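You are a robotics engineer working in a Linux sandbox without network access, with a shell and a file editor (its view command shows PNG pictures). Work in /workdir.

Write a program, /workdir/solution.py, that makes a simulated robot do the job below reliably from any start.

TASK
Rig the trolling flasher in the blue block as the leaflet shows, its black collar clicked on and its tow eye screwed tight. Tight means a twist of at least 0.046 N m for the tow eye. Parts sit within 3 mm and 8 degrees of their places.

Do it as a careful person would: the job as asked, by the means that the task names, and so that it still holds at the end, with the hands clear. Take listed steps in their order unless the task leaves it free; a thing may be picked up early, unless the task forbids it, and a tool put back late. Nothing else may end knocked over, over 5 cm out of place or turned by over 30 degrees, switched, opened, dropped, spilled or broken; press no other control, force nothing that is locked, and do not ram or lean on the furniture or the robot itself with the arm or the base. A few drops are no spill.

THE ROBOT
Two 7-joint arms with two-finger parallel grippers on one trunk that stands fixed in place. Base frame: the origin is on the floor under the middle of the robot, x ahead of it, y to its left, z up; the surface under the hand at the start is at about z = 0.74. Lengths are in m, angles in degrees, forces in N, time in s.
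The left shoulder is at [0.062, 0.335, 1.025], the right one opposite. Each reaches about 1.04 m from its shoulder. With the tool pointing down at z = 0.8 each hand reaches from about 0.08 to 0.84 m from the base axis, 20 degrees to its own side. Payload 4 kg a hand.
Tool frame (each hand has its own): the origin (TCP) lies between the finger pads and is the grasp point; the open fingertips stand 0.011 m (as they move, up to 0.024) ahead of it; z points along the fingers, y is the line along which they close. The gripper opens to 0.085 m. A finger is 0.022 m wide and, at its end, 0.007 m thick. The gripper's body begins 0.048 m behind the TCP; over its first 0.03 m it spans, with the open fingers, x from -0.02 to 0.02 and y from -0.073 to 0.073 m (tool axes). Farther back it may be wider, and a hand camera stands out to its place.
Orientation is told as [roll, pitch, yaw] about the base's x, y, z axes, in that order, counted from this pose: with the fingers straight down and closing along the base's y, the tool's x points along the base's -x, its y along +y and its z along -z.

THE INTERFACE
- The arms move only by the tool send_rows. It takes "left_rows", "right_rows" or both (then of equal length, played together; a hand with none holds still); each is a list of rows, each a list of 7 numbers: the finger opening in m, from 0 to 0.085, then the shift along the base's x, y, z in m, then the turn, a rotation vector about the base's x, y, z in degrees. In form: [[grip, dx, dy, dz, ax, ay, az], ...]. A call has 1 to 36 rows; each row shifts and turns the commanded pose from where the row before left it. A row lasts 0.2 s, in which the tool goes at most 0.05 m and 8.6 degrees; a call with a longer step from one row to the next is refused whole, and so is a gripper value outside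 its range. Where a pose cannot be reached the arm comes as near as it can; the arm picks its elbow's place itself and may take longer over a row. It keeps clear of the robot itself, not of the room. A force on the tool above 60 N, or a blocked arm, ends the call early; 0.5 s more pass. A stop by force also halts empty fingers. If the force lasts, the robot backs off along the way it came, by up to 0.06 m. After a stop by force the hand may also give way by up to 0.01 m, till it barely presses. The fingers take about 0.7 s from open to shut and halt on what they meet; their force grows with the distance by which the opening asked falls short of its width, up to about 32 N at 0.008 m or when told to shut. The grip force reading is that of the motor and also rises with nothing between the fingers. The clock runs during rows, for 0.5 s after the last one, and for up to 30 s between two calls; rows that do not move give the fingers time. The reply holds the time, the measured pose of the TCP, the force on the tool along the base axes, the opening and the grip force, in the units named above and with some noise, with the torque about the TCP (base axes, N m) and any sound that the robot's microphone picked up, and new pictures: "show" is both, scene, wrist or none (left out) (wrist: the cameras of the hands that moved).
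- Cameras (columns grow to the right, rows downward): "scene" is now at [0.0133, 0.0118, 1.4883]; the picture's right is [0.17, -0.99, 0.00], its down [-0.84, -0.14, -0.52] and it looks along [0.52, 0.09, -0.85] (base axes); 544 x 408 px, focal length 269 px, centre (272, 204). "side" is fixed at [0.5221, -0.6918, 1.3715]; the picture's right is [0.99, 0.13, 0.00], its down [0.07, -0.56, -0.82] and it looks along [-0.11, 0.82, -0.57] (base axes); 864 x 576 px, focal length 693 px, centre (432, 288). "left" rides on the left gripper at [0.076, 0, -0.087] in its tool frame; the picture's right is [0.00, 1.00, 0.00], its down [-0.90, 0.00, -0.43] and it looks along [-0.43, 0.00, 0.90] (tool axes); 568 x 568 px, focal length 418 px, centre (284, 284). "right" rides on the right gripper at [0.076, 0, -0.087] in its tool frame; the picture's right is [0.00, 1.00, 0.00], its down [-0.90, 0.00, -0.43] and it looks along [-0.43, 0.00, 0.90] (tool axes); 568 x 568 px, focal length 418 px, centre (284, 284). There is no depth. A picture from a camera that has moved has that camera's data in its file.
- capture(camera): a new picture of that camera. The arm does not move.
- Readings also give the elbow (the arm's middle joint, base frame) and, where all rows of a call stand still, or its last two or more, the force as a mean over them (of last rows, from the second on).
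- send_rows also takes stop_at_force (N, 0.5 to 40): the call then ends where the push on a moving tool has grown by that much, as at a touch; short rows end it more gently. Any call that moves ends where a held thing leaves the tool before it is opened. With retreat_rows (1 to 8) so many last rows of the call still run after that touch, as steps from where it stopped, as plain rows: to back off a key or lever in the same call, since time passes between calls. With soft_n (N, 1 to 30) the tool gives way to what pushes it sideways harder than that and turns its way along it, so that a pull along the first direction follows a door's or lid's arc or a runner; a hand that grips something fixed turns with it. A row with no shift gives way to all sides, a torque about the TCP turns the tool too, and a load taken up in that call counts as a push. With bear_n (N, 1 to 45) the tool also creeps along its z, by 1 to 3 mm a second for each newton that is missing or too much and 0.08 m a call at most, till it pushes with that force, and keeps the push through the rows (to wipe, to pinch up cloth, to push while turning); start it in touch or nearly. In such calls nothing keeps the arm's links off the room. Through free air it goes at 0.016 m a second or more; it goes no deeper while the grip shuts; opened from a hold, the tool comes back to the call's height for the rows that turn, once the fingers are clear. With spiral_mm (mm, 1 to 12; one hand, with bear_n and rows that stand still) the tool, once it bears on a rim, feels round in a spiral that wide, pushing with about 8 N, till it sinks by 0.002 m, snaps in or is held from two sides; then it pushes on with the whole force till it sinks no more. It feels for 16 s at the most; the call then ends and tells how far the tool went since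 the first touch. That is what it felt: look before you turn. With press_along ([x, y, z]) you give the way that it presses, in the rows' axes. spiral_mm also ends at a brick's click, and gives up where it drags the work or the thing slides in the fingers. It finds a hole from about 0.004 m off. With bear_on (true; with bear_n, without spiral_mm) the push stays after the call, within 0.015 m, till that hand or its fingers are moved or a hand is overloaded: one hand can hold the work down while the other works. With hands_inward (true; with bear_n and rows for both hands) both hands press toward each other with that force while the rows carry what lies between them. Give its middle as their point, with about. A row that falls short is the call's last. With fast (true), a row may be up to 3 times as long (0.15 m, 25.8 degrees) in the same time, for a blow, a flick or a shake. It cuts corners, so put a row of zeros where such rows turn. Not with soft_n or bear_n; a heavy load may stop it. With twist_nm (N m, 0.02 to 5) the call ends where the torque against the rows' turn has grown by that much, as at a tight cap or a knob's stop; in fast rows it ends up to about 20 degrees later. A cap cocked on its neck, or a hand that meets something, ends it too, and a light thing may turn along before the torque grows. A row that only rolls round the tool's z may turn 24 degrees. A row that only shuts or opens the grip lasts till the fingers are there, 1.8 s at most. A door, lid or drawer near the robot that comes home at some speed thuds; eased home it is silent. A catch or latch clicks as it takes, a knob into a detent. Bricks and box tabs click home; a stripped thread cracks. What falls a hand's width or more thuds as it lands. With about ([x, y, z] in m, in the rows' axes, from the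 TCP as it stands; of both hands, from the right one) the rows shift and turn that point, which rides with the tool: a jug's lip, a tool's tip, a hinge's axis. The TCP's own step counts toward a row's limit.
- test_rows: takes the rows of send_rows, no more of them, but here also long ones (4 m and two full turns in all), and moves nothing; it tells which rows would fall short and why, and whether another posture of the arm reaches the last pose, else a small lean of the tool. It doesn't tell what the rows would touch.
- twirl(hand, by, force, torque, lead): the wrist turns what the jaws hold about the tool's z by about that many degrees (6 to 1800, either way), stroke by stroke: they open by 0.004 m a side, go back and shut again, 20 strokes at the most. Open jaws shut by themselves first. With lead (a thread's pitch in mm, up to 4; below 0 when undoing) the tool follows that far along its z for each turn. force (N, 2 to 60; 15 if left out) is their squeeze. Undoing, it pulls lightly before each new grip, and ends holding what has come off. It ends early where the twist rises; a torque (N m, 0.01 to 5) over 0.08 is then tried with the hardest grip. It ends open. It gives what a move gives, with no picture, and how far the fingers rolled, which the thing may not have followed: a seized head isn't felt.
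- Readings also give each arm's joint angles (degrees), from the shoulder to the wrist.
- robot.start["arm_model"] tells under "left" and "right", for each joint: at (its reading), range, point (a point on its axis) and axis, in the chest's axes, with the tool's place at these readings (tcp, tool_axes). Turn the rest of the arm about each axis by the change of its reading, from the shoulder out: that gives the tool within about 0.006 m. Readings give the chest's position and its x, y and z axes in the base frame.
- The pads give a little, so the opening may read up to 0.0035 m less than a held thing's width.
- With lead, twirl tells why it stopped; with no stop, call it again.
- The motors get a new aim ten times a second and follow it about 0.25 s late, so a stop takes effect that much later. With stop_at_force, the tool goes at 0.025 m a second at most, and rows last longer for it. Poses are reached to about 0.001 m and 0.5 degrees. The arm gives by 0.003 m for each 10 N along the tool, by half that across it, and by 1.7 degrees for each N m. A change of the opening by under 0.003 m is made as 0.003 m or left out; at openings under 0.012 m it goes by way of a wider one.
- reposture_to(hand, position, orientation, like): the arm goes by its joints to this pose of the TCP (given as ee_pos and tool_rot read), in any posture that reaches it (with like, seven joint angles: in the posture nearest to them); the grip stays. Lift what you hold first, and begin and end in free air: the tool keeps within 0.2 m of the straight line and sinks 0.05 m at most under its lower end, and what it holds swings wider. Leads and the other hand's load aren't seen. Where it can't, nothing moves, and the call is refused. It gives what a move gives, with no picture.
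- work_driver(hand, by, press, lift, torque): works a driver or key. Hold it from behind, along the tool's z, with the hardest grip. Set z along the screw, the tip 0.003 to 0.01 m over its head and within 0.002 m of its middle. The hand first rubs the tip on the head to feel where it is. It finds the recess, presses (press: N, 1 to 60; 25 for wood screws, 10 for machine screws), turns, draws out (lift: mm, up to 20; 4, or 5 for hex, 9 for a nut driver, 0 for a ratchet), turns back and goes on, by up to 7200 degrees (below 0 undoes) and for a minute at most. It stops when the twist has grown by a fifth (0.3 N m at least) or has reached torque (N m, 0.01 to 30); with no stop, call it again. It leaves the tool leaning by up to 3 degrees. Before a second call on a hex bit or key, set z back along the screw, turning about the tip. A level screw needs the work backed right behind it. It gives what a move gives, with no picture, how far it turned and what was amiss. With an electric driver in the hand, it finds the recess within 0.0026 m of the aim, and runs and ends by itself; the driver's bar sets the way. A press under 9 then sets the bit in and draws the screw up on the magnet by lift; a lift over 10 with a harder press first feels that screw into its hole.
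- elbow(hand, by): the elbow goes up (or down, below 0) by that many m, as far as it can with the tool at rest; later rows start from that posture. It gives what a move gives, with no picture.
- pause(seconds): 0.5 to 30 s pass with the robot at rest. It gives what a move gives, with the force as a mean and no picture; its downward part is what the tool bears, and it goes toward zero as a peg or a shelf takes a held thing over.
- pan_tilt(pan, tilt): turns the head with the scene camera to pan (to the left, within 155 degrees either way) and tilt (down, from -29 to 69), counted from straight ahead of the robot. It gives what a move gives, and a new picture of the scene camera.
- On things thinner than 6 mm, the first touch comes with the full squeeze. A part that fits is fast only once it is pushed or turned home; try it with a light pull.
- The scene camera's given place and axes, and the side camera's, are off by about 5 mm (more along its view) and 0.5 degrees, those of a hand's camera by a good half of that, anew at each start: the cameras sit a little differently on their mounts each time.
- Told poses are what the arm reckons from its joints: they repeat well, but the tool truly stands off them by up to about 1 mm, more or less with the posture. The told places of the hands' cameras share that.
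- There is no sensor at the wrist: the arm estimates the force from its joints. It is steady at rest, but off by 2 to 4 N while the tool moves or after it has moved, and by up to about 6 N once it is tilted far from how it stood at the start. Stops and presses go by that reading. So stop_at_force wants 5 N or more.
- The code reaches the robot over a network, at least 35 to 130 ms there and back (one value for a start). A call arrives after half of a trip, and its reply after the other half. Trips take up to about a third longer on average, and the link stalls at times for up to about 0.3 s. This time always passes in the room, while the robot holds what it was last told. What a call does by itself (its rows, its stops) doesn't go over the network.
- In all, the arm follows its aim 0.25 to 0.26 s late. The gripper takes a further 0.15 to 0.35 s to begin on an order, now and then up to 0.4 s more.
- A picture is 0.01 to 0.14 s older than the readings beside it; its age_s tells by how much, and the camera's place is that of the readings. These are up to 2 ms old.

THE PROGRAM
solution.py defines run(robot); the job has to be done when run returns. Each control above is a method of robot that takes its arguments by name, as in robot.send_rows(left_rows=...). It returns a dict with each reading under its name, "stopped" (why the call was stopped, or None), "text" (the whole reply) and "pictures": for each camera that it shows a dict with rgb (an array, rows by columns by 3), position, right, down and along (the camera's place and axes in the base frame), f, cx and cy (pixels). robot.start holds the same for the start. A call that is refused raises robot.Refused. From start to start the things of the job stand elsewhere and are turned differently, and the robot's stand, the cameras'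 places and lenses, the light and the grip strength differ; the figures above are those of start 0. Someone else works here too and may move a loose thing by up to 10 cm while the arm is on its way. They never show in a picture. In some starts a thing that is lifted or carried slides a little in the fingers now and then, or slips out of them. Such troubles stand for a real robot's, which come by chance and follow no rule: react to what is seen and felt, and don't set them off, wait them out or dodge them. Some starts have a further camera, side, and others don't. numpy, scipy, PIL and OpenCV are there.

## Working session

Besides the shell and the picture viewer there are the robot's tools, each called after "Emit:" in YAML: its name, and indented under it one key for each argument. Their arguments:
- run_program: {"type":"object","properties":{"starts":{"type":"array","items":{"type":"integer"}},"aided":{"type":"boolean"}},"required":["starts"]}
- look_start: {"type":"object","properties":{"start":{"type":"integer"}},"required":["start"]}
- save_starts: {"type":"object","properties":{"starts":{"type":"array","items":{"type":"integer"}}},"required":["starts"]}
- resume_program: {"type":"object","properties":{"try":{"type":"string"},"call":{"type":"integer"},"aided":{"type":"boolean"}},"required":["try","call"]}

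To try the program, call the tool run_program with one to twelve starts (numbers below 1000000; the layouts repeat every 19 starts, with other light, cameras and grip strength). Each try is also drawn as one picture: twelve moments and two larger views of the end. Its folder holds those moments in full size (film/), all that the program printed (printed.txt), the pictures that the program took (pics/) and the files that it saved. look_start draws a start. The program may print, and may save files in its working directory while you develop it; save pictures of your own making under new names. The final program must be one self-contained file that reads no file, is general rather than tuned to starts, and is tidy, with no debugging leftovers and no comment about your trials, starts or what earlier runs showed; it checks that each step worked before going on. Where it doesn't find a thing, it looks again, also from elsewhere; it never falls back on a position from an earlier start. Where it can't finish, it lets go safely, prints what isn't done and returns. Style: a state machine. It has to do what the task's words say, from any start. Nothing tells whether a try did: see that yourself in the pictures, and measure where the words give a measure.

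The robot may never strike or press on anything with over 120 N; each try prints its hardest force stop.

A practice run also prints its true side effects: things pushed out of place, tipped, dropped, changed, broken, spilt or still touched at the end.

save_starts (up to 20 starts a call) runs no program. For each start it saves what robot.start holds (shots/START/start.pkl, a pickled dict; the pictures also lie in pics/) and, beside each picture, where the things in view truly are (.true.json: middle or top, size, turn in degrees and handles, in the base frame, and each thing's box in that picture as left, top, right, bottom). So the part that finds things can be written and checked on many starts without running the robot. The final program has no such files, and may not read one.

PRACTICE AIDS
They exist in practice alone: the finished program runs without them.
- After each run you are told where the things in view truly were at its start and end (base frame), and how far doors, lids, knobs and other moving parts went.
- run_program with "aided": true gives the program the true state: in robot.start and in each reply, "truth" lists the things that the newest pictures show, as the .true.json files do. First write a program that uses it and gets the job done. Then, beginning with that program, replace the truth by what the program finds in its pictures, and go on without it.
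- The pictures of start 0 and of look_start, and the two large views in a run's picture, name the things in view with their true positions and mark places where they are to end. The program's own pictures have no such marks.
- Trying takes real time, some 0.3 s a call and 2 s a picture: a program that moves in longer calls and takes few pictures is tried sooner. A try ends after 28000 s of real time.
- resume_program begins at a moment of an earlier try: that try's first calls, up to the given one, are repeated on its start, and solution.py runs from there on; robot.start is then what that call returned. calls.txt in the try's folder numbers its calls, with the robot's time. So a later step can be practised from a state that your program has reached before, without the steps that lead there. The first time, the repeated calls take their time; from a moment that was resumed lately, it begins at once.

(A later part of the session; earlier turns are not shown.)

```bash
cd /workdir; pkill -f kin; wc -l src/*.py; cat src/fs_slide.py
```

```text
   153 src/a_geom.py
   332 src/b_arm.py
   359 src/c_shapes.py
   188 src/d_world.py
   320 src/e2_survey.py
   173 src/e_motion.py
   128 src/f_grasp.py
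   128 src/fs_slide.py
  1113 src/g_job.py
  2894 total


# ---------------------------------------------------------------- ways to slide a part

OVERHANG = 14 * MM  # of a flat part's middle, when it leans off the board
STRIDE, TWIST = 10 * MM, 10  # a part follows a turn of the fingertips only while it travels: so far for so many degrees
APART, TOGETHER = 0.048, 0.004  # the openings with which the fingertips turn a part, or just drag it
SLIDING_TILTS = (0, 12, -12, 25, -25, 38, -38, 50, 62)
DRAGGING_SIDES = range(0, 360, 30)


def touching(point, az, tilt, opening):
    """The tool pose that has the lowest edge of the fingertips on a point."""
    return pinching(point, hand(az, tilt), np.array([-np.sign(tilt) * PAD_HALF, 0, fingertip(opening)]))


def collisions(tool, boxes, cloud, shifts, grain=2.5 * MM):
    """For each level shift of a tool whose y is level, whether one of its boxes then holds a point of the cloud."""
    ways = np.array([np.cross(tool.R[:, 1], UP), tool.R[:, 1]])
    beyond = (tool.R.T @ (cloud - tool.p).T)[:, None, None] - boxes.T[..., None]
    x, y, z = (past[::-1 if rate > 0 else 1] / rate for past, rate in zip(beyond, ways.sum(0) @ tool.R + 1e-9))
    enter, leave = np.maximum(x[0], z[0]), np.minimum(x[1], z[1])
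    cells = np.round(ways @ shifts.T / grain).astype(int)
    low, high = cells.min(1, keepdims=True), cells.max(1, keepdims=True) + 1
    marks = np.zeros((high - low + 1).ravel(), int)
    for along, across, sign in ((enter, y[0], 1), (enter, y[1], -1), (leave, y[0], -1), (leave, y[1], 1)):
        corners = np.ceil(np.array([along[enter < leave], across[enter < leave]]) / grain).astype(int)
        np.add.at(marks, tuple(np.clip(corners, low, high) - low), sign)
    return marks.cumsum(0).cumsum(1)[tuple(cells - low)] > 0


class Chart:
    """The turns and places of a part on the board, in steps, and how far it is to slide it to each of these states.

    Tight spots count as longer, and so do those at the board's edge and those where the hand has little choice.
    """

    def __init__(self, bench, part, cloud, arms):
        self.bench, self.part, self.arms = bench, part, arms
        lines = [np.clip(here + STRIDE * np.arange((-most - here) // STRIDE, (most - here) // STRIDE + 2), -most, most)
                 for here, most in zip(bench.board.local(part.middle), bench.half + OVERHANG)]
        self.shifts = (bench.board([[x, y, 0] for x in lines[0] for y in lines[1]]) - part.middle) * [1, 1, 0]
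        self.angles = np.arange(0, 360 if part.flat else 1, TWIST)
        self.states = np.arange(len(self.angles) * len(self.shifts)).reshape(-1, *map(len, lines))
        self.inset, self.gaps = bench.inset(part.middle + self.shifts), self.room_for_part(cloud)
        self.cloud = cloud[cloud[:, 2] > (part.middle[2] + 3 * MM if part.flat else part.cloud[:, 2].max())]
        self.spots = self.drag_spots()
        turning = self.ways_to_turn()
        with np.errstate(divide="ignore"):
            tolls = 1 + 3 * (self.inset < 0.015) + 8 * MM / np.clip(self.gaps + MM, 0, None)
            self.tolls = tolls + 4 / (turning + self.ways_to_drag() / 10), tolls + 0.2 + 4 / turning
        self.distances = self.previous = None

    def room_for_part(self, cloud):
        """In each state, the gap round the part. What it lies on or against just now does not count."""
        part, plan, heights = self.part, Plan(self.part.shape, self.part.pose), self.part.cloud[:, 2]
        low = BOARD_Z + 3 * MM if part.flat else heights.min() - 3 * MM
        beside = cloud[(cloud[:, 2] > low) & (cloud[:, 2] < heights.max() + 0.012) & (plan.outside(cloud) > 1.5 * MM)]
        place, point = np.nonzero(cdist(self.shifts[:, :2], (beside - part.middle)[:, :2]) < part.shape.radius + 0.025)
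        gaps, around = np.full((len(self.angles), len(self.shifts)), 0.025), beside[point] - self.shifts[place]
        for row, angle in zip(gaps, self.angles):
            np.minimum.at(row, place, plan.outside(swung(Pose(), part.middle, angle).local(around)))
        return gaps

    def drag_spots(self):
        """Where fingertips that are together may stand on the part, from its middle."""
        part, spots = self.part, [[0, 0, 0]]
        if part.flat:
            spots += [[0, 0, 0.025], [0, 0, -0.025]] if part.shape is LEAF else list(circle(4) * 0.032)
        return spots @ part.pose.R.T * [1, 1, 0]

    def turning_sides(self):
        """Where the hand's camera may be when both fingertips stand apart on the part."""
        if self.part.shape is LEAF:
            return azimuth(self.part.pose.axis) + np.array([90, -90])
        return self.angles

    def hand_fits(self, az, opening, offsets=np.zeros((1, 3))):
        """With how many tilts the hand can touch the part at each place, at some offsets from its middle."""
        shifts, count = offsets[:, None] + self.shifts, 0
        boxes = hand_boxes(opening) + [[-3.5 * MM], [3.5 * MM]]
        for tilt in SLIDING_TILTS:
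            tool = touching(at_height(self.part.middle, self.part.cloud[:, 2].max()), az, tilt, opening)
            reached = np.any([abs(norm(arm.chain.wrist(tool) + self.shifts) - 0.51) < 0.19 for arm in self.arms], axis=0)
            count += reached & ~collisions(tool, boxes, self.cloud, shifts.reshape(-1, 3)).reshape(len(offsets), -1)
        tips = np.array([[1], [-1]]) * heading(az + 90) * opening / 2
        return count * (self.bench.inset(self.part.middle + shifts + tips[:, None, None]).max(0) > 4 * MM)

    def ways_to_turn(self):
        if not self.part.flat:
            return np.zeros_like(self.gaps)
        sides = self.turning_sides()
        fits = np.concatenate([self.hand_fits(sides[0] + angle, APART) for angle in self.angles])
        return sum(np.roll(fits, round((sides[0] - side) / TWIST), 0) for side in sides) * 2 / len(sides)

    def ways_to_drag(self):
        offsets = np.concatenate([self.spots @ spin(angle).T for angle in self.angles])
        fits = sum(self.hand_fits(az, TOGETHER, offsets) for az in DRAGGING_SIDES)
        return fits.reshape(len(self.angles), len(self.spots), -1).max(1)

    def survey(self, barred=()):
        """Works out the distances, on ways that avoid some states."""
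        start, edges = self.states.ravel(), []
        for step in itertools.product((-1, 0, 1), repeat=3):
            end = np.roll(self.states, step, (0, 1, 2)).ravel()
            lengths = norm(self.shifts[end % len(self.shifts)] - self.shifts[start % len(self.shifts)]) / STRIDE
            tolls = self.tolls[abs(step[0])].ravel()[end]
            open_way = np.isfinite(tolls) & (0.9 * abs(step[0]) < lengths) & (lengths < 1.5) & ~np.isin(end, barred)
            edges.append((lengths[open_way] * tolls[open_way], start[open_way], end[open_way]))
        costs, *ends = stack(edges)
        self.distances, self.previous = dijkstra(csr_matrix((costs, ends), (len(start),) * 2),
                                                 indices=norm(self.shifts).argmin(), return_predecessors=True)

    def nearest(self, wanted):
        """The wanted states that can be got to, the nearest first."""
        states = np.flatnonzero(wanted.ravel() & np.isfinite(self.distances) & (self.distances > 0))
        return states[np.argsort(self.distances[states])]

    def route(self, state):
        """The states on the way to one, without the present."""
        states = []
        while self.previous[state] >= 0:
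            states, state = [state] + states, self.previous[state]
        return states

    def move(self, state):
        angle, place = divmod(state, len(self.shifts))
        return swung(Pose(), self.part.middle, self.angles[angle]).shifted(self.shifts[place])
```

```bash
cd /workdir; sed -n 1,520p src/g_job.py
```

```text
# ---------------------------------------------------------------- the job

ORDER = ["shaft", "keel weight", "green bead", "star bush", "disc star", "collar", "red bead", "leaf carrier",
         "core tube", "leaf", "leaf", "leaf", "leaf", "leaf hood", "red bead", "nose cone", "green bead", "tow eye"]
TAB_DEPTH = 18.5 * MM
LEAF_SEAT = np.array([22, 0, 3]) * MM
CRAMPED = 0.1  # from the shaft, where the hand has no room once the star is on
EDGY = 0.065  # from the board's near edge, where a part that falls may go off the table
TRIES = 7  # for each step
TIGHT = 0.07  # N m; 0.046 are asked for
PITCH = 0.7  # mm
PLUMB = 1.9 * MM  # the lean at the hood that leaves the tow eye within 3 mm of its place
PLAIN = 0.22  # how plainly a picture has to show a part on the rig
SLOTTED = 0.5  # the share of a leaf's outline that has to show in its slot


class Rigger(Mover):
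    """The job as a state machine: each state does one thing, checks it, and returns the next state."""

    def __init__(self, robot):
        super().__init__(robot)
        self.part = self.grasp = self.arm = None
        self.block = self.shaft = self.side = None
        self.sweeps = self.troubles = self.handlings = self.lean = self.past_plumb = 0
        self.clicked = self.felt = self.square = self.plumb = False
        self.misleading, self.useless, self.trails = [], [], {}

    @property
    def setbacks(self):
        """What breaks off a step: a failed check, a refused call, or a picture with nothing to measure."""
        return Trouble, self.robot.Refused, ValueError, cv2.error

    def run(self):
        state = self.get_bearings
        while state:
            try:
                state = state()
            except self.setbacks as trouble:
                print("Step %d: %s." % (len(self.rig) + 1, trouble))
                self.troubles += 1
                state = self.recover if self.troubles < TRIES else self.finish
            checkpoint(self, state)

    @property
    def rig(self):
        return self.bench.rig if self.bench else []

    def rigged(self, shape):
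        return [thing for thing in self.rig if thing.shape is shape]

    # ------------------------------------------------------------ looking round

    def get_bearings(self):
        """Finds how the cameras sit on the hands, and the board."""
        pictures = self.robot.start["pictures"]
        for arm in self.arms:
            arm.mount = find_mount(pictures[arm.name])
        return self.place_board(pictures["scene"])

    def look_for_board(self):
        """Looks for the board once more, with the arms out of the way and the head turned elsewhere."""
        for arm in self.arms:
            self.park(arm)
        return self.place_board(self.robot.pan_tilt(pan=8 * (-1) ** self.troubles, tilt=56)["pictures"]["scene"])

    def place_board(self, picture):
        """Till the board is surveyed, all that is low over it counts as taken."""
        self.bench = Bench(find_board(fixed_view(picture)))
        self.bench.fixtures = [Body(BOARD, self.bench.board.shifted(UP * 0.18))]
        return self.survey

    def survey(self):
        """Finds all the parts that are not yet on the rig; if one is missing, with a second set of pictures."""
        if self.arm and self.arm.load:
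            return self.place()
        views = []
        for _ in range(2):
            views += self.sweep(self.sweeps)
            self.sweeps += 1
            if views and self.find_things(views):
                break
        return self.next_part

    def find_things(self, views):
        """Puts what the pictures show on the bench, and tells whether that is all and beyond doubt."""
        first, bench = self.block is None, self.bench
        if first:
            board = best_move(BOARD, bench.board, views, shifts(*LEVEL * 0.03))
            bench = Bench(fit(BOARD, board, views, [0.01, 0.01, 0.0001], [0.01, 0.01, 2])[0])
        search = Search(bench, views, bench.board([0.06, 0, 0]), np.array([0.3, 0.56]), 2 * MM, self.misleading)
        search.explain(*bench.rig, *[Body(STAR_ROUND, star.pose) for star in self.rigged(STAR)])
        search.explain(*[body for body in bench.fixtures if body.shape in (LEAFLET, STANDS[LEAFLET])])
        bench.loose = [thing for thing in bench.loose if self.still_there(search, thing)]
        search.explain(*bench.loose)
        needed, complete = ORDER[len(bench.rig):] + ["leaflet", "block"] * first, True
        for kind in KINDS.values():
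            for _ in range(needed.count(kind.name) - sum(thing.kind is kind for thing in bench.loose)):
                thing, quality = search.find_anywhere(kind) if first else self.find_lost(search, kind)
                note("survey", thing, None, quality, views if kind.shape is EYE or not first else [])
                complete &= quality > kind.sure
                if quality > (1 if first else 0.6) * kind.sure:
                    (bench.loose if kind.name in ORDER else bench.fixtures).append(thing)
                    search.explain(thing)
                    if first and kind.shape in STANDS and thing.stands:
                        bench.fixtures.append(Body(STANDS[kind.shape], thing.pose))
                        search.explain(bench.fixtures[-1])
            if kind.shape is LEAFLET:
                search.explain_room()
        blocks = [body for body in bench.fixtures if body.shape is BLOCK]
        if blocks and (complete or self.sweeps > 1):
            self.bench, self.block = bench, blocks[0]
        return complete

    @staticmethod
    def still_there(search, thing):
        quality, pose = search.rate(thing.kind, thing.pose)
        note("kept", thing, None, quality, [])
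        thing.measured = False
        return quality > thing.kind.sure and norm(pose(thing.shape.middle) - thing.middle) < 0.006

    def stands(self, shape):
        return [body for body in self.bench.fixtures if body.shape is STANDS[shape]]

    def free_stands(self, shape):
        loads = [arm.load for arm in self.arms]
        taken = [thing.pose.p for thing in self.bench.loose if thing.perched and thing not in loads]
        return [stand for stand in self.stands(shape) if all(norm(place - stand.pose.p) > 0.015 for place in taken)]

    def miss(self, thing, last):
        """Takes a thing off the bench. Unless it rolls, it will be near the way from there to where it was missed."""
        self.bench.forget(thing)
        trail = np.linspace(thing.middle, last(thing.shape.middle), 6)
        self.trails[thing.kind] = np.r_[trail, self.trails.get(thing.kind, trail[:0])]

    def find_lost(self, search, kind):
        """A part that is not where it was, and how well it fits the pictures. A leaf may be back in the rack."""
        search.trail = self.trails.get(kind) if kind.perch else None
        options = [search.find_anywhere(kind, fallen=True)]
        for stand in self.free_stands(LEAF) if kind.shape is LEAF else ():
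            quality, pose = search.rate(kind, stand.pose)
            options.append((Thing(kind, pose), quality))
        return max(options, key=lambda option: option[1])

    def find_again(self, thing, views):
        """A closer measure of a thing that should be in these pictures; None if it is not."""
        kind, prior = thing.kind, thing.pose
        if thing.perched:
            axes = prior.R if kind.shape is SHAFT else swing(prior.axis, UP) @ prior.R
            on_stand = kind.shape.resting(axes, thing.middle, BOARD_Z + kind.perch)
            rough = best_move(kind.shape, on_stand, views, shifts(*LEVEL * 0.006))
            pose, quality = fit(kind.shape, rough, views, [0.003, 0.003, 0.0002], [1, 1, 4], pivot=UP * kind.hold)
        elif kind.shape is SHAFT:
            pose, quality = fit_fallen_shaft(prior, views)
        else:
            search = Search(self.bench, views, thing.middle, kind.shape.radius + 0.02, MM)
            search.explain(*[body for body in self.bench.bodies(thing)
                             if body.cloud[:, 2].max() > thing.middle[2] + 0.015 or not kind.perch])
            found, quality = search.find(kind, thing.fallen, [prior])
            pose = found.pose
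            if kind.shape is LEAF:
                pose = read_leaf(pose, views)
        note("located", Thing(kind, pose), prior, quality, views)
        return pose if quality > 0.47 else None

    # ------------------------------------------------------------ choosing and taking

    def next_part(self):
        """Picks the part that is due. Before the star makes the rig wide, what lies close round it is cleared away."""
        if len(self.rig) == len(ORDER):
            return self.check_rig
        loose = sorted(self.bench.loose, key=lambda thing: self.from_block(thing.middle) * (-1 if thing.perched else 1))
        due = [thing for thing in loose if self.is_due(thing)]
        if not due:
            raise Trouble("the %s is not to be seen" % ORDER[len(self.rig)])
        if due[0].shape is STAR and self.troubles < 3:
            due = [thing for thing in loose if self.from_block(thing.middle) < CRAMPED and not thing.kind.perch] or due
        self.part = due[self.troubles // 3 % len(due)]
        return self.approach

    def is_due(self, thing):
        return thing.kind.name == ORDER[len(self.rig)]

    def from_block(self, point):
        return norm((point - self.block.pose.p)[:2])

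    def strain(self, arm, pose):
        """How awkward a pose is for an arm."""
        wrist = arm.chain.wrist(pose)
        az, tilt = hand_angles(pose.R)
        askew = abs(wrap(az - azimuth(wrist)))
        straight = max(0, 30 - askew) / 10 * (tilt > 40)
        crossed = max(0, -(wrist + arm.chain.shoulder)[1] * np.sign(arm.chain.shoulder[1]) - 0.03) / 0.05
        return (max(0, askew - 70) / (20 if tilt > 25 else 50) + straight + crossed + max(0, norm(wrist) - 0.63) / 0.02
                + max(0, 0.36 - norm(wrist)) / 0.02 + max(0, 0.2 - (wrist + arm.chain.shoulder)[0]) / 0.03)

    def effort(self, arm, pose):
        """The strain of a pose, and the bother of turning the hand to it or of changing hands."""
        return self.strain(arm, pose) + (angle_between(pose.R, arm.aim.R) / 90 if arm is self.arm else 3)

    def grasps(self, part):
        """The arms and grasps that can take a part, the best first; once it is measured, rather those at hand.

        A fallen leaf that cannot be brought to the rack may still be taken, to be laid down elsewhere.
        """
        bench = self.bench
        cloud, options = np.concatenate([bench.cloud(self.part), bench.rim_near(part)]), []
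        for grasp in grasps_of(part, bench.floor(part.middle)):
            pose = grasp.pose @ grasp.tool
            if bench.headroom(pose, hand_boxes(grasp.opening)) < (0.8 if part.flat else -0.5) * MM:
                continue
            for grasp.opening, bother in ((grasp.opening, 0), (grasp.width + 0.006, 12)):
                boxes = hand_boxes(grasp.opening)
                gap = min(bench.room(pose.shifted(grasp.way_off * z), boxes, cloud)
                          for z in (0, 0.012, 0.025, 0.045, 0.07))
                if gap > 1.0 * MM:
                    cost = grasp.cost + bother + max(0, 0.012 - gap) / 0.002 + max(0, 0.004 - gap) / 0.0005
                    options += [(cost + self.effort(arm, pose) - 3 * self.at_hand(arm, pose), arm, grasp)
                                for arm in self.arms]
                    break
        spare = []
        for _, arm, grasp in sorted(options, key=lambda option: option[0]):
            pose = grasp.pose @ grasp.tool
            if self.leads_on(arm, grasp):
                if self.reaches(arm, pose.shifted(grasp.way_off * 0.08), pose):
                    yield arm, grasp
            elif part.flat:
                spare.append((arm, grasp, pose))
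        yield from ((arm, grasp) for arm, grasp, pose in spare
                    if self.reaches(arm, pose.shifted(grasp.way_off * 0.08), pose))

    def at_hand(self, arm, pose):
        return self.part.measured and arm is self.arm and angle_between(pose.R, arm.aim.R) < 20

    def leads_on(self, arm, grasp):
        """Whether the arm can go on with a grasp: to a stand, to the block, or to the shaft from straight above."""
        if not grasp.final:
            return not self.part.flat or any(self.ways_back(arm, grasp.tool.inverse(), grasp.width))
        if self.part.shape is SHAFT:
            return any(self.reaches(arm, *poses) for poses in self.ways_to_block(arm, grasp.tool.inverse()))
        if self.part.shape not in (EYE, LEAF):
            return True
        return norm(arm.chain.wrist(Pose(self.shaft.pose(UP * (SHAFT.height + 0.04)), hand(0, 0)))) < 0.715

    def approach(self):
        """Goes over the part and measures it closely; if that calls for another grasp, goes there anew."""
        part = self.part
        self.handlings += 1
        if self.handlings % 20 == 0:
            raise Trouble("the %s does not come to lie as it should" % part.kind.name)
        for arm, grasp in itertools.islice(self.grasps(part), 20):
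            if self.at_hand(arm, grasp.pose @ grasp.tool):
                self.grasp = grasp
                return self.take
            if self.inspect(arm, grasp.pose @ grasp.tool, grasp.pose(grasp.spot)):
                return self.approach
        for aside in (0, 0.045, 0.08) * (not part.measured):
            spot = part.middle + UP * 0.015 + aside * heading(azimuth(part.middle - self.block.pose.p))
            views = [(arm, Pose(spot, hand(az, tilt)))
                     for arm in self.arms for az in range(-180, 180, 30) for tilt in (10, 40)]
            for arm, pose in sorted(views, key=lambda view: self.effort(*view) + lean(-view[1].axis) / 20):
                if self.inspect(arm, pose, part.middle):
                    return self.approach
        if part.measured and not part.perched and self.bench.inset(part.middle) > -0.02 * part.flat:
            return self.slide_part
        raise Trouble("there is no way to take the %s" % part.kind.name)

    def looks_over(self, pose, lowest):
        """Openings, each with two poses over the hand's pose, in which it is clear and its camera sees the part."""
        cloud, narrow = self.bench.cloud(), min(OPEN, 2 * self.part.shape.radius + 0.02)
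        pairs = ((OPEN, 0.028, -0.02), (narrow, 0.04, 0), (narrow, -0.04, 0), (narrow, 0, 0))
        for rise, (opening, first, second) in itertools.product(lowest + np.arange(0, 0.1, 0.02), pairs):
            looks = [pose.shifted(UP * (rise + z) + side * pose.R[:, 1]) for z, side in ((0.03, first), (0.01, second))]
            path, boxes = spread([*looks, pose.shifted(UP * (rise + 0.01))]), hand_boxes(opening)
            if all(self.bench.room(each, boxes, cloud) > 0.005 for each in path):
                yield opening, looks

    def inspect(self, arm, pose, spot):
        """Measures the part from two places over a pose of the hand, and tells whether the arm got there."""
        part = self.part
        lowest = max(0.02, part.cloud[:, 2].max() - spot[2] + 0.012)
        for arm.grip, looks in itertools.islice(self.looks_over(pose, lowest), 3):
            if self.reaches(arm, *looks, pose):
                if arm.grip < arm.opening - 0.005:
                    arm.move(rest=3)
                if self.go(arm, looks[0], [looks[1], pose]):
                    break
        else:
            return False
        self.arm = arm
        pose = self.find_again(part, [arm.look(), arm.look(looks[1])])
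        if not pose:
            self.miss(part, part.pose)
            self.misleading.append(part.middle)
            raise Trouble("the %s is not where it was" % part.kind.name)
        for stand in self.stands(part.shape) if part.perched else ():
            if norm(stand.pose.p - part.pose.p) < 0.015:
                stand.pose = pose
        part.measured, part.pose = norm(pose(part.shape.middle) - part.middle) < 0.012, pose
        return True

    def take(self):
        arm, part, grasp = self.arm, self.part, self.grasp
        part.pose = grasp.pose
        pose, up = part.pose @ grasp.tool, grasp.way_off
        arm.grip = grasp.opening
        arm.move(pose.shifted(up * (arm.aim.p[2] - pose.p[2])), rest=2)
        arm.settle(pose.shifted(up * (0.026 if part.flat else 0.016)), grasp.pinch, rise=6 * MM)
        arrived = arm.slide(up * ((pose.p - arm.pose.p) @ up), step=0.003, stop_at_force=10)
        if not arrived and arm.pose.p[2] > pose.p[2] + 2.5 * MM:
            raise Trouble("the fingers met something beside the %s" % part.kind.name)
        arm.set_grip(0.0, rest=3)
        log(arm, "shut", pose)
        leeway = 0.003 if grasp.final or part.flat else 0.0075
        if not max(-0.004, -grasp.width / 2) < arm.opening - grasp.width < leeway:
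            arm.set_grip(max(arm.opening + 0.006, grasp.opening), rest=3)
            raise Trouble("the %s is not between the fingers" % part.kind.name)
        held = arm.pose.inverse() @ part.pose
        arm.load, arm.held, arm.width = part, held.shifted([0, -held(grasp.spot)[1], 0]), arm.opening
        self.check_hold([arm.look(*self.way_up(up), step=0.012)])
        return self.place()

    def way_up(self, up):
        """The poses that lift the held part. One from near the table's edge is drawn in over the board as it rises."""
        arm, board = self.arm, self.bench.board
        loosened, risen = arm.aim.shifted(up * 0.01), arm.aim.shifted(UP * 0.028)
        for inward in np.arange(min(0.08, EDGY - self.bench.half[0] - board.local(self.part.middle)[0]), 0.01, -0.02):
            path = [loosened, risen, risen.shifted(board.R @ [inward, 0, 0.017])]
            if self.clear(arm, spread(path[1:]), 0.003) and self.roomy(arm, arm.chain.follow(arm.joints, spread(path))):
                log(arm, "inward %.0f" % (inward / MM))
                return path
        return loosened, arm.aim.shifted(up * 0.045)

    def place(self):
        """The state that puts the held part in its place, or down if it is not yet due or needs another grip."""
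        if not (self.grasp.final and self.is_due(self.part)):
            return self.lay_aside()
        return {SHAFT: self.stand_shaft, LEAF: self.slot_leaf, EYE: self.start_eye}.get(self.part.shape, self.thread)

    def check_hold(self, views):
        """Measures how the part sits between the fingers, where it may have slid."""
        arm, shape, spot = self.arm, self.part.shape, self.grasp.spot
        if self.part.kind.perch:
            return
        views, prior = [view.in_hand() for view in views], arm.held
        arm.held, share = fit(shape, prior, views, [0.001, 0.0003, 0.001], [1, 3, 1], reaches=(5, 3, 2, 2), pivot=spot)
        across = np.cross([0, 1, 0], unit(prior(spot) - arm.mount.p))
        slid = best_move(shape, prior, views, np.array([[*across * 0.005, 0, 0, 0], [0, 0, 0, 0, 0.35, 0]]), spot)
        slid, slid_share = fit(shape, slid, views, [0.002, 0.0003, 0.002], [1, 5, 1], reaches=(5, 3, 2, 2), pivot=spot)
        note("slid", Thing(self.part.kind, slid), prior, slid_share, [])
        if slid_share > share + 0.08:
            arm.held = slid
        note("held", Thing(self.part.kind, arm.held), prior, share, views)

    def check_rim_hold(self, view):
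        """Measures how a leaf sits when held by its rim: it can slide along itself and swing about the pads."""
        arm, views = self.arm, [view.in_hand(self.arm.held)]
        rough = best_move(LEAF, Pose(), views, np.array([[0, 0, 0.008, 0, 0, 0], [0, 0, 0, 0.3, 0, 0]]))
        arm.held = arm.held @ fit(LEAF, rough, views, [0.0003, 0.0003, 0.002], [4, 1, 1])[0]
        note("held", Thing(self.part.kind, arm.held), None, 0, [view.in_hand()])

    def let_go(self, pose):
        """Opens the fingers on the part where it now stands."""
        arm = self.arm
        arm.load, arm.lost, self.part.pose, self.part.measured = None, None, pose, False
        arm.set_grip(spread_for(arm.width), rest=3)

    def free_spots(self, least=0.02):
        """Bare places on the board, with the gap that the part would leave there to the nearest thing."""
        grid = np.mgrid[-1:1.01:0.1, -1:1.01:0.05].reshape(2, -1).T * (self.bench.half - 0.035)
        spots, cloud = self.bench.board(np.c_[grid, np.zeros(len(grid))]), self.bench.cloud(self.part)
        gaps = cKDTree(cloud[:, :2]).query(spots[:, :2])[0] - self.part.shape.radius
        return [(spot, gap) for spot, gap in zip(spots, gaps) if gap > least and self.from_block(spot) > 1.4 * CRAMPED]

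    def set_down(self):
        """Puts a part on a bare spot: upright if the hand can turn it so, else on its side. A leaf is laid flat."""
        arm, part = self.arm, self.part
        boxes, cloud = hand_boxes(spread_for(arm.width)), self.bench.cloud(part)
        _, over_origin, stands = landing(part.kind, arm.held, arm.width)
        options = []
        for spot, gap in self.free_spots():
            for az in azimuth(spot - arm.chain.shoulder) + np.array([0, 50, -50, 90, -90]):
                pose = Pose(at_height(spot, BOARD_Z), spin(az)) @ over_origin
                cost = self.effort(arm, pose) + max(0, 0.06 - gap) / 0.008 + abs(spot[1] - self.bench.board.p[1]) / 0.15
                options.append((cost + max(0, 0.06 - self.bench.inset(spot)) / 0.02, pose))
        for _, pose in sorted(options, key=lambda option: option[0])[:600]:
            if min(self.bench.room(pose.shifted(UP * z), boxes, cloud) for z in (0, 0.03, 0.06)) > 0.012:
                if self.reaches(arm, pose.shifted(UP * 0.08), pose) and self.go(arm, pose.shifted(UP * 0.03), [pose]):
                    break
        else:
            raise Trouble("there is no room to set the %s down" % part.kind.name)
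        arm.move(pose.shifted(UP * 0.008), step=0.01)
        self.lower(0.009, step=0.001, force=6)
        log(arm, "set down", pose)
        landed = arm.pose @ arm.held
        axes = swing(landed.axis, UP) @ landed.R if stands else landed.R
        self.let_go(part.shape.resting(axes, landed(part.shape.middle), BOARD_Z))
        part.fallen = True
        if part.shape is LEAF and arm.width < 0.01:
            arm.slide(0.012 * arm.aim.R[:, 1], step=0.003)
        arm.slide(UP * (part.shape.height + 0.02), step=0.012)
        return self.approach if self.is_due(part) else self.next_part

    def ways_back(self, arm, held, width):
        """The places on the free stands to which the arm can bring a part that it holds so, the easiest first.

        There are none for a fallen leaf that is held by its faces: it was too steep to tell which way round it is.
        """
        shape, boxes, cloud, options = self.part.shape, hand_boxes(spread_for(width)), self.bench.cloud(self.part), []
        stands = [] if self.part.flat and width < 0.01 else self.free_stands(shape)
        for stand, angle in itertools.product(stands, range(0, 360, 30 if shape is STAR else 180)):
            place = stand.pose @ Pose(R=spin(angle))
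            goal = place @ held.inverse()
            gap = self.bench.headroom(goal, boxes)
            gap = min([gap] + [self.bench.room(goal.shifted(UP * z), boxes, cloud)
                               for z in (0, 0.025, 0.05) if gap > 0])
            if gap > 3 * MM:
                options.append((self.strain(arm, goal) + max(0, 0.015 - gap) / 0.003, place, goal))
        for _, place, goal in sorted(options, key=lambda option: option[0]):
            if self.reaches(arm, goal.shifted(UP * 0.08), goal):
                yield place

    def put_back(self):
        """Puts a leaf, the star or the shaft on its stand, from where it can be taken with the right grip."""
        arm, part = self.arm, self.part
        for place in self.ways_back(arm, arm.held, arm.width):
            goal = place @ arm.held.inverse()
            if self.go(arm, goal.shifted(UP * 0.04), [goal]):
                break
        else:
            return self.set_down
        if not self.grasp.final:
            self.check_rim_hold(arm.look())
        if part.shape is not LEAF:
            arm.settle(place.shifted(UP * 0.014) @ arm.held.inverse(), arm.held.p, rise=6 * MM)
            self.lower(0.015, step=0.0012, force=6)
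            log(arm, "back")
        elif not self.sink_leaf(place):
            raise Trouble("the leaf does not go into the rack")
        self.let_go(place)
        part.fallen = part.shape is not LEAF
        arm.slide(UP * 0.03 - (0.03 * arm.aim.axis if part.shape is LEAF else 0), step=0.008)
        return self.approach

    def lower(self, distance, down=-UP, step=0.0015, force=7):
        """Lowers the held part till it meets something, and tells where its foot is then."""
        self.arm.slide(down * distance, step=step, stop_at_force=force)
        return self.arm.pose(self.arm.held.p)

    def count_in(self):
        """Takes the part as done."""
        self.bench.forget(self.part)
        self.rig.append(self.part)
        self.troubles, self.handlings, self.misleading, self.useless = 0, 0, [], []
        return self.next_part

    # ------------------------------------------------------------ a part that lies flat or is hemmed in

    def lies_square(self, pose):
        """Whether a flat part lies square to an edge of the board, a leaf with its foot out.

        The corners are left out, and so is the near edge, as the table ends close behind it.
        """
        bench, middle = self.bench, pose(self.part.shape.middle)
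        out = bench.outward(middle)
        askew = wrap(out - azimuth(-pose.axis)) if self.part.shape is LEAF else wrap(out - pose.yaw, 90)
        return (abs(askew) < 0.8 * TWIST and abs(wrap(out - bench.board.yaw)) < 135
                and bench.inset(middle - 0.065 * heading(out)) > 0.05)

    def destination(self, chart, barred):
        """The nearest state in which the part can be taken: a flat one leans off the board then. None if there is none."""
        part, tried = self.part, list(self.useless)
        chart.survey(barred)
        for state in chart.nearest((chart.gaps > 0.012) & (chart.inset < MM - OVERHANG if part.flat else chart.inset > 0.035)):
            pose = chart.move(state) @ part.pose
            if self.lies_square(pose) if part.flat else True:
                there = Thing(part.kind, self.bench.settled(part.shape, pose), part.fallen)
                if all(norm(there.middle - place) > 0.03 for place in tried):
                    if any(self.leads_on(*best) for best in itertools.islice(self.grasps(there), 1)):
                        return state
                    tried.append(there.middle)
        return None

    def stretches(self, moves):
        """The first moves of a route, as many as can be made without a look at the part, then ever fewer."""
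        count = len(moves) if len(moves) < 10 else min(len(moves) - 5, 22)
        if self.part.flat and self.part.cloud[:, 2].max() > BOARD_Z + 5 * MM:
            count = min(count, 6)
        while count:
            yield [Pose(), *moves[:count]]
            count = int(0.7 * count)

    def fingertips_on(self, chart, moves):
        """Arms, openings and paths of the hand with which the fingertips can lead the part through moves, the best first.

        One fingertip at least stays over the board.
        """
        part, options = self.part, []
        holds = [(APART, part.middle, az, 0) for az in chart.turning_sides() if part.flat]
        if all(abs(move.yaw) < 1 for move in moves):
            holds += [(TOGETHER, part.middle + spot, az, 2 + norm(spot) / 0.01)
                      for spot in chart.spots for az in DRAGGING_SIDES]
        for opening, spot, az, bother in holds:
            aside = norm((part.cloud - spot)[:, :2])
            top = at_height(spot, part.cloud[aside < max(aside.min(), opening / 2) + 0.008, 2].max())
            tips = top + np.outer([1, -1], heading(az + 90) * opening / 2)
            for tilt in SLIDING_TILTS if min(self.bench.inset(move(tips)).max() for move in moves[1:]) > 3 * MM else ():
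                start = touching(top, az, tilt, opening)
                options += [(bother + self.effort(arm, start) + self.strain(arm, moves[-1] @ start) + abs(tilt) / 10,
                             arm, opening, start) for arm in self.arms]
        for _, arm, opening, start in sorted(options, key=lambda option: option[0]):
            path, boxes = [move @ start for move in moves], hand_boxes(opening)
            if all(self.bench.room(pose, boxes, chart.cloud) > 2 * MM
                   for pose in itertools.chain(path[::-1], spread([start.shifted(UP * 0.03), *path], 0.009))):
                if self.reaches(arm, start.shifted(UP * 0.06), *path):
                    yield arm, opening, path

    def slide_part(self):
        """Slides a part toward a place where it can be taken; if there is no way, takes its neighbour away."""
```

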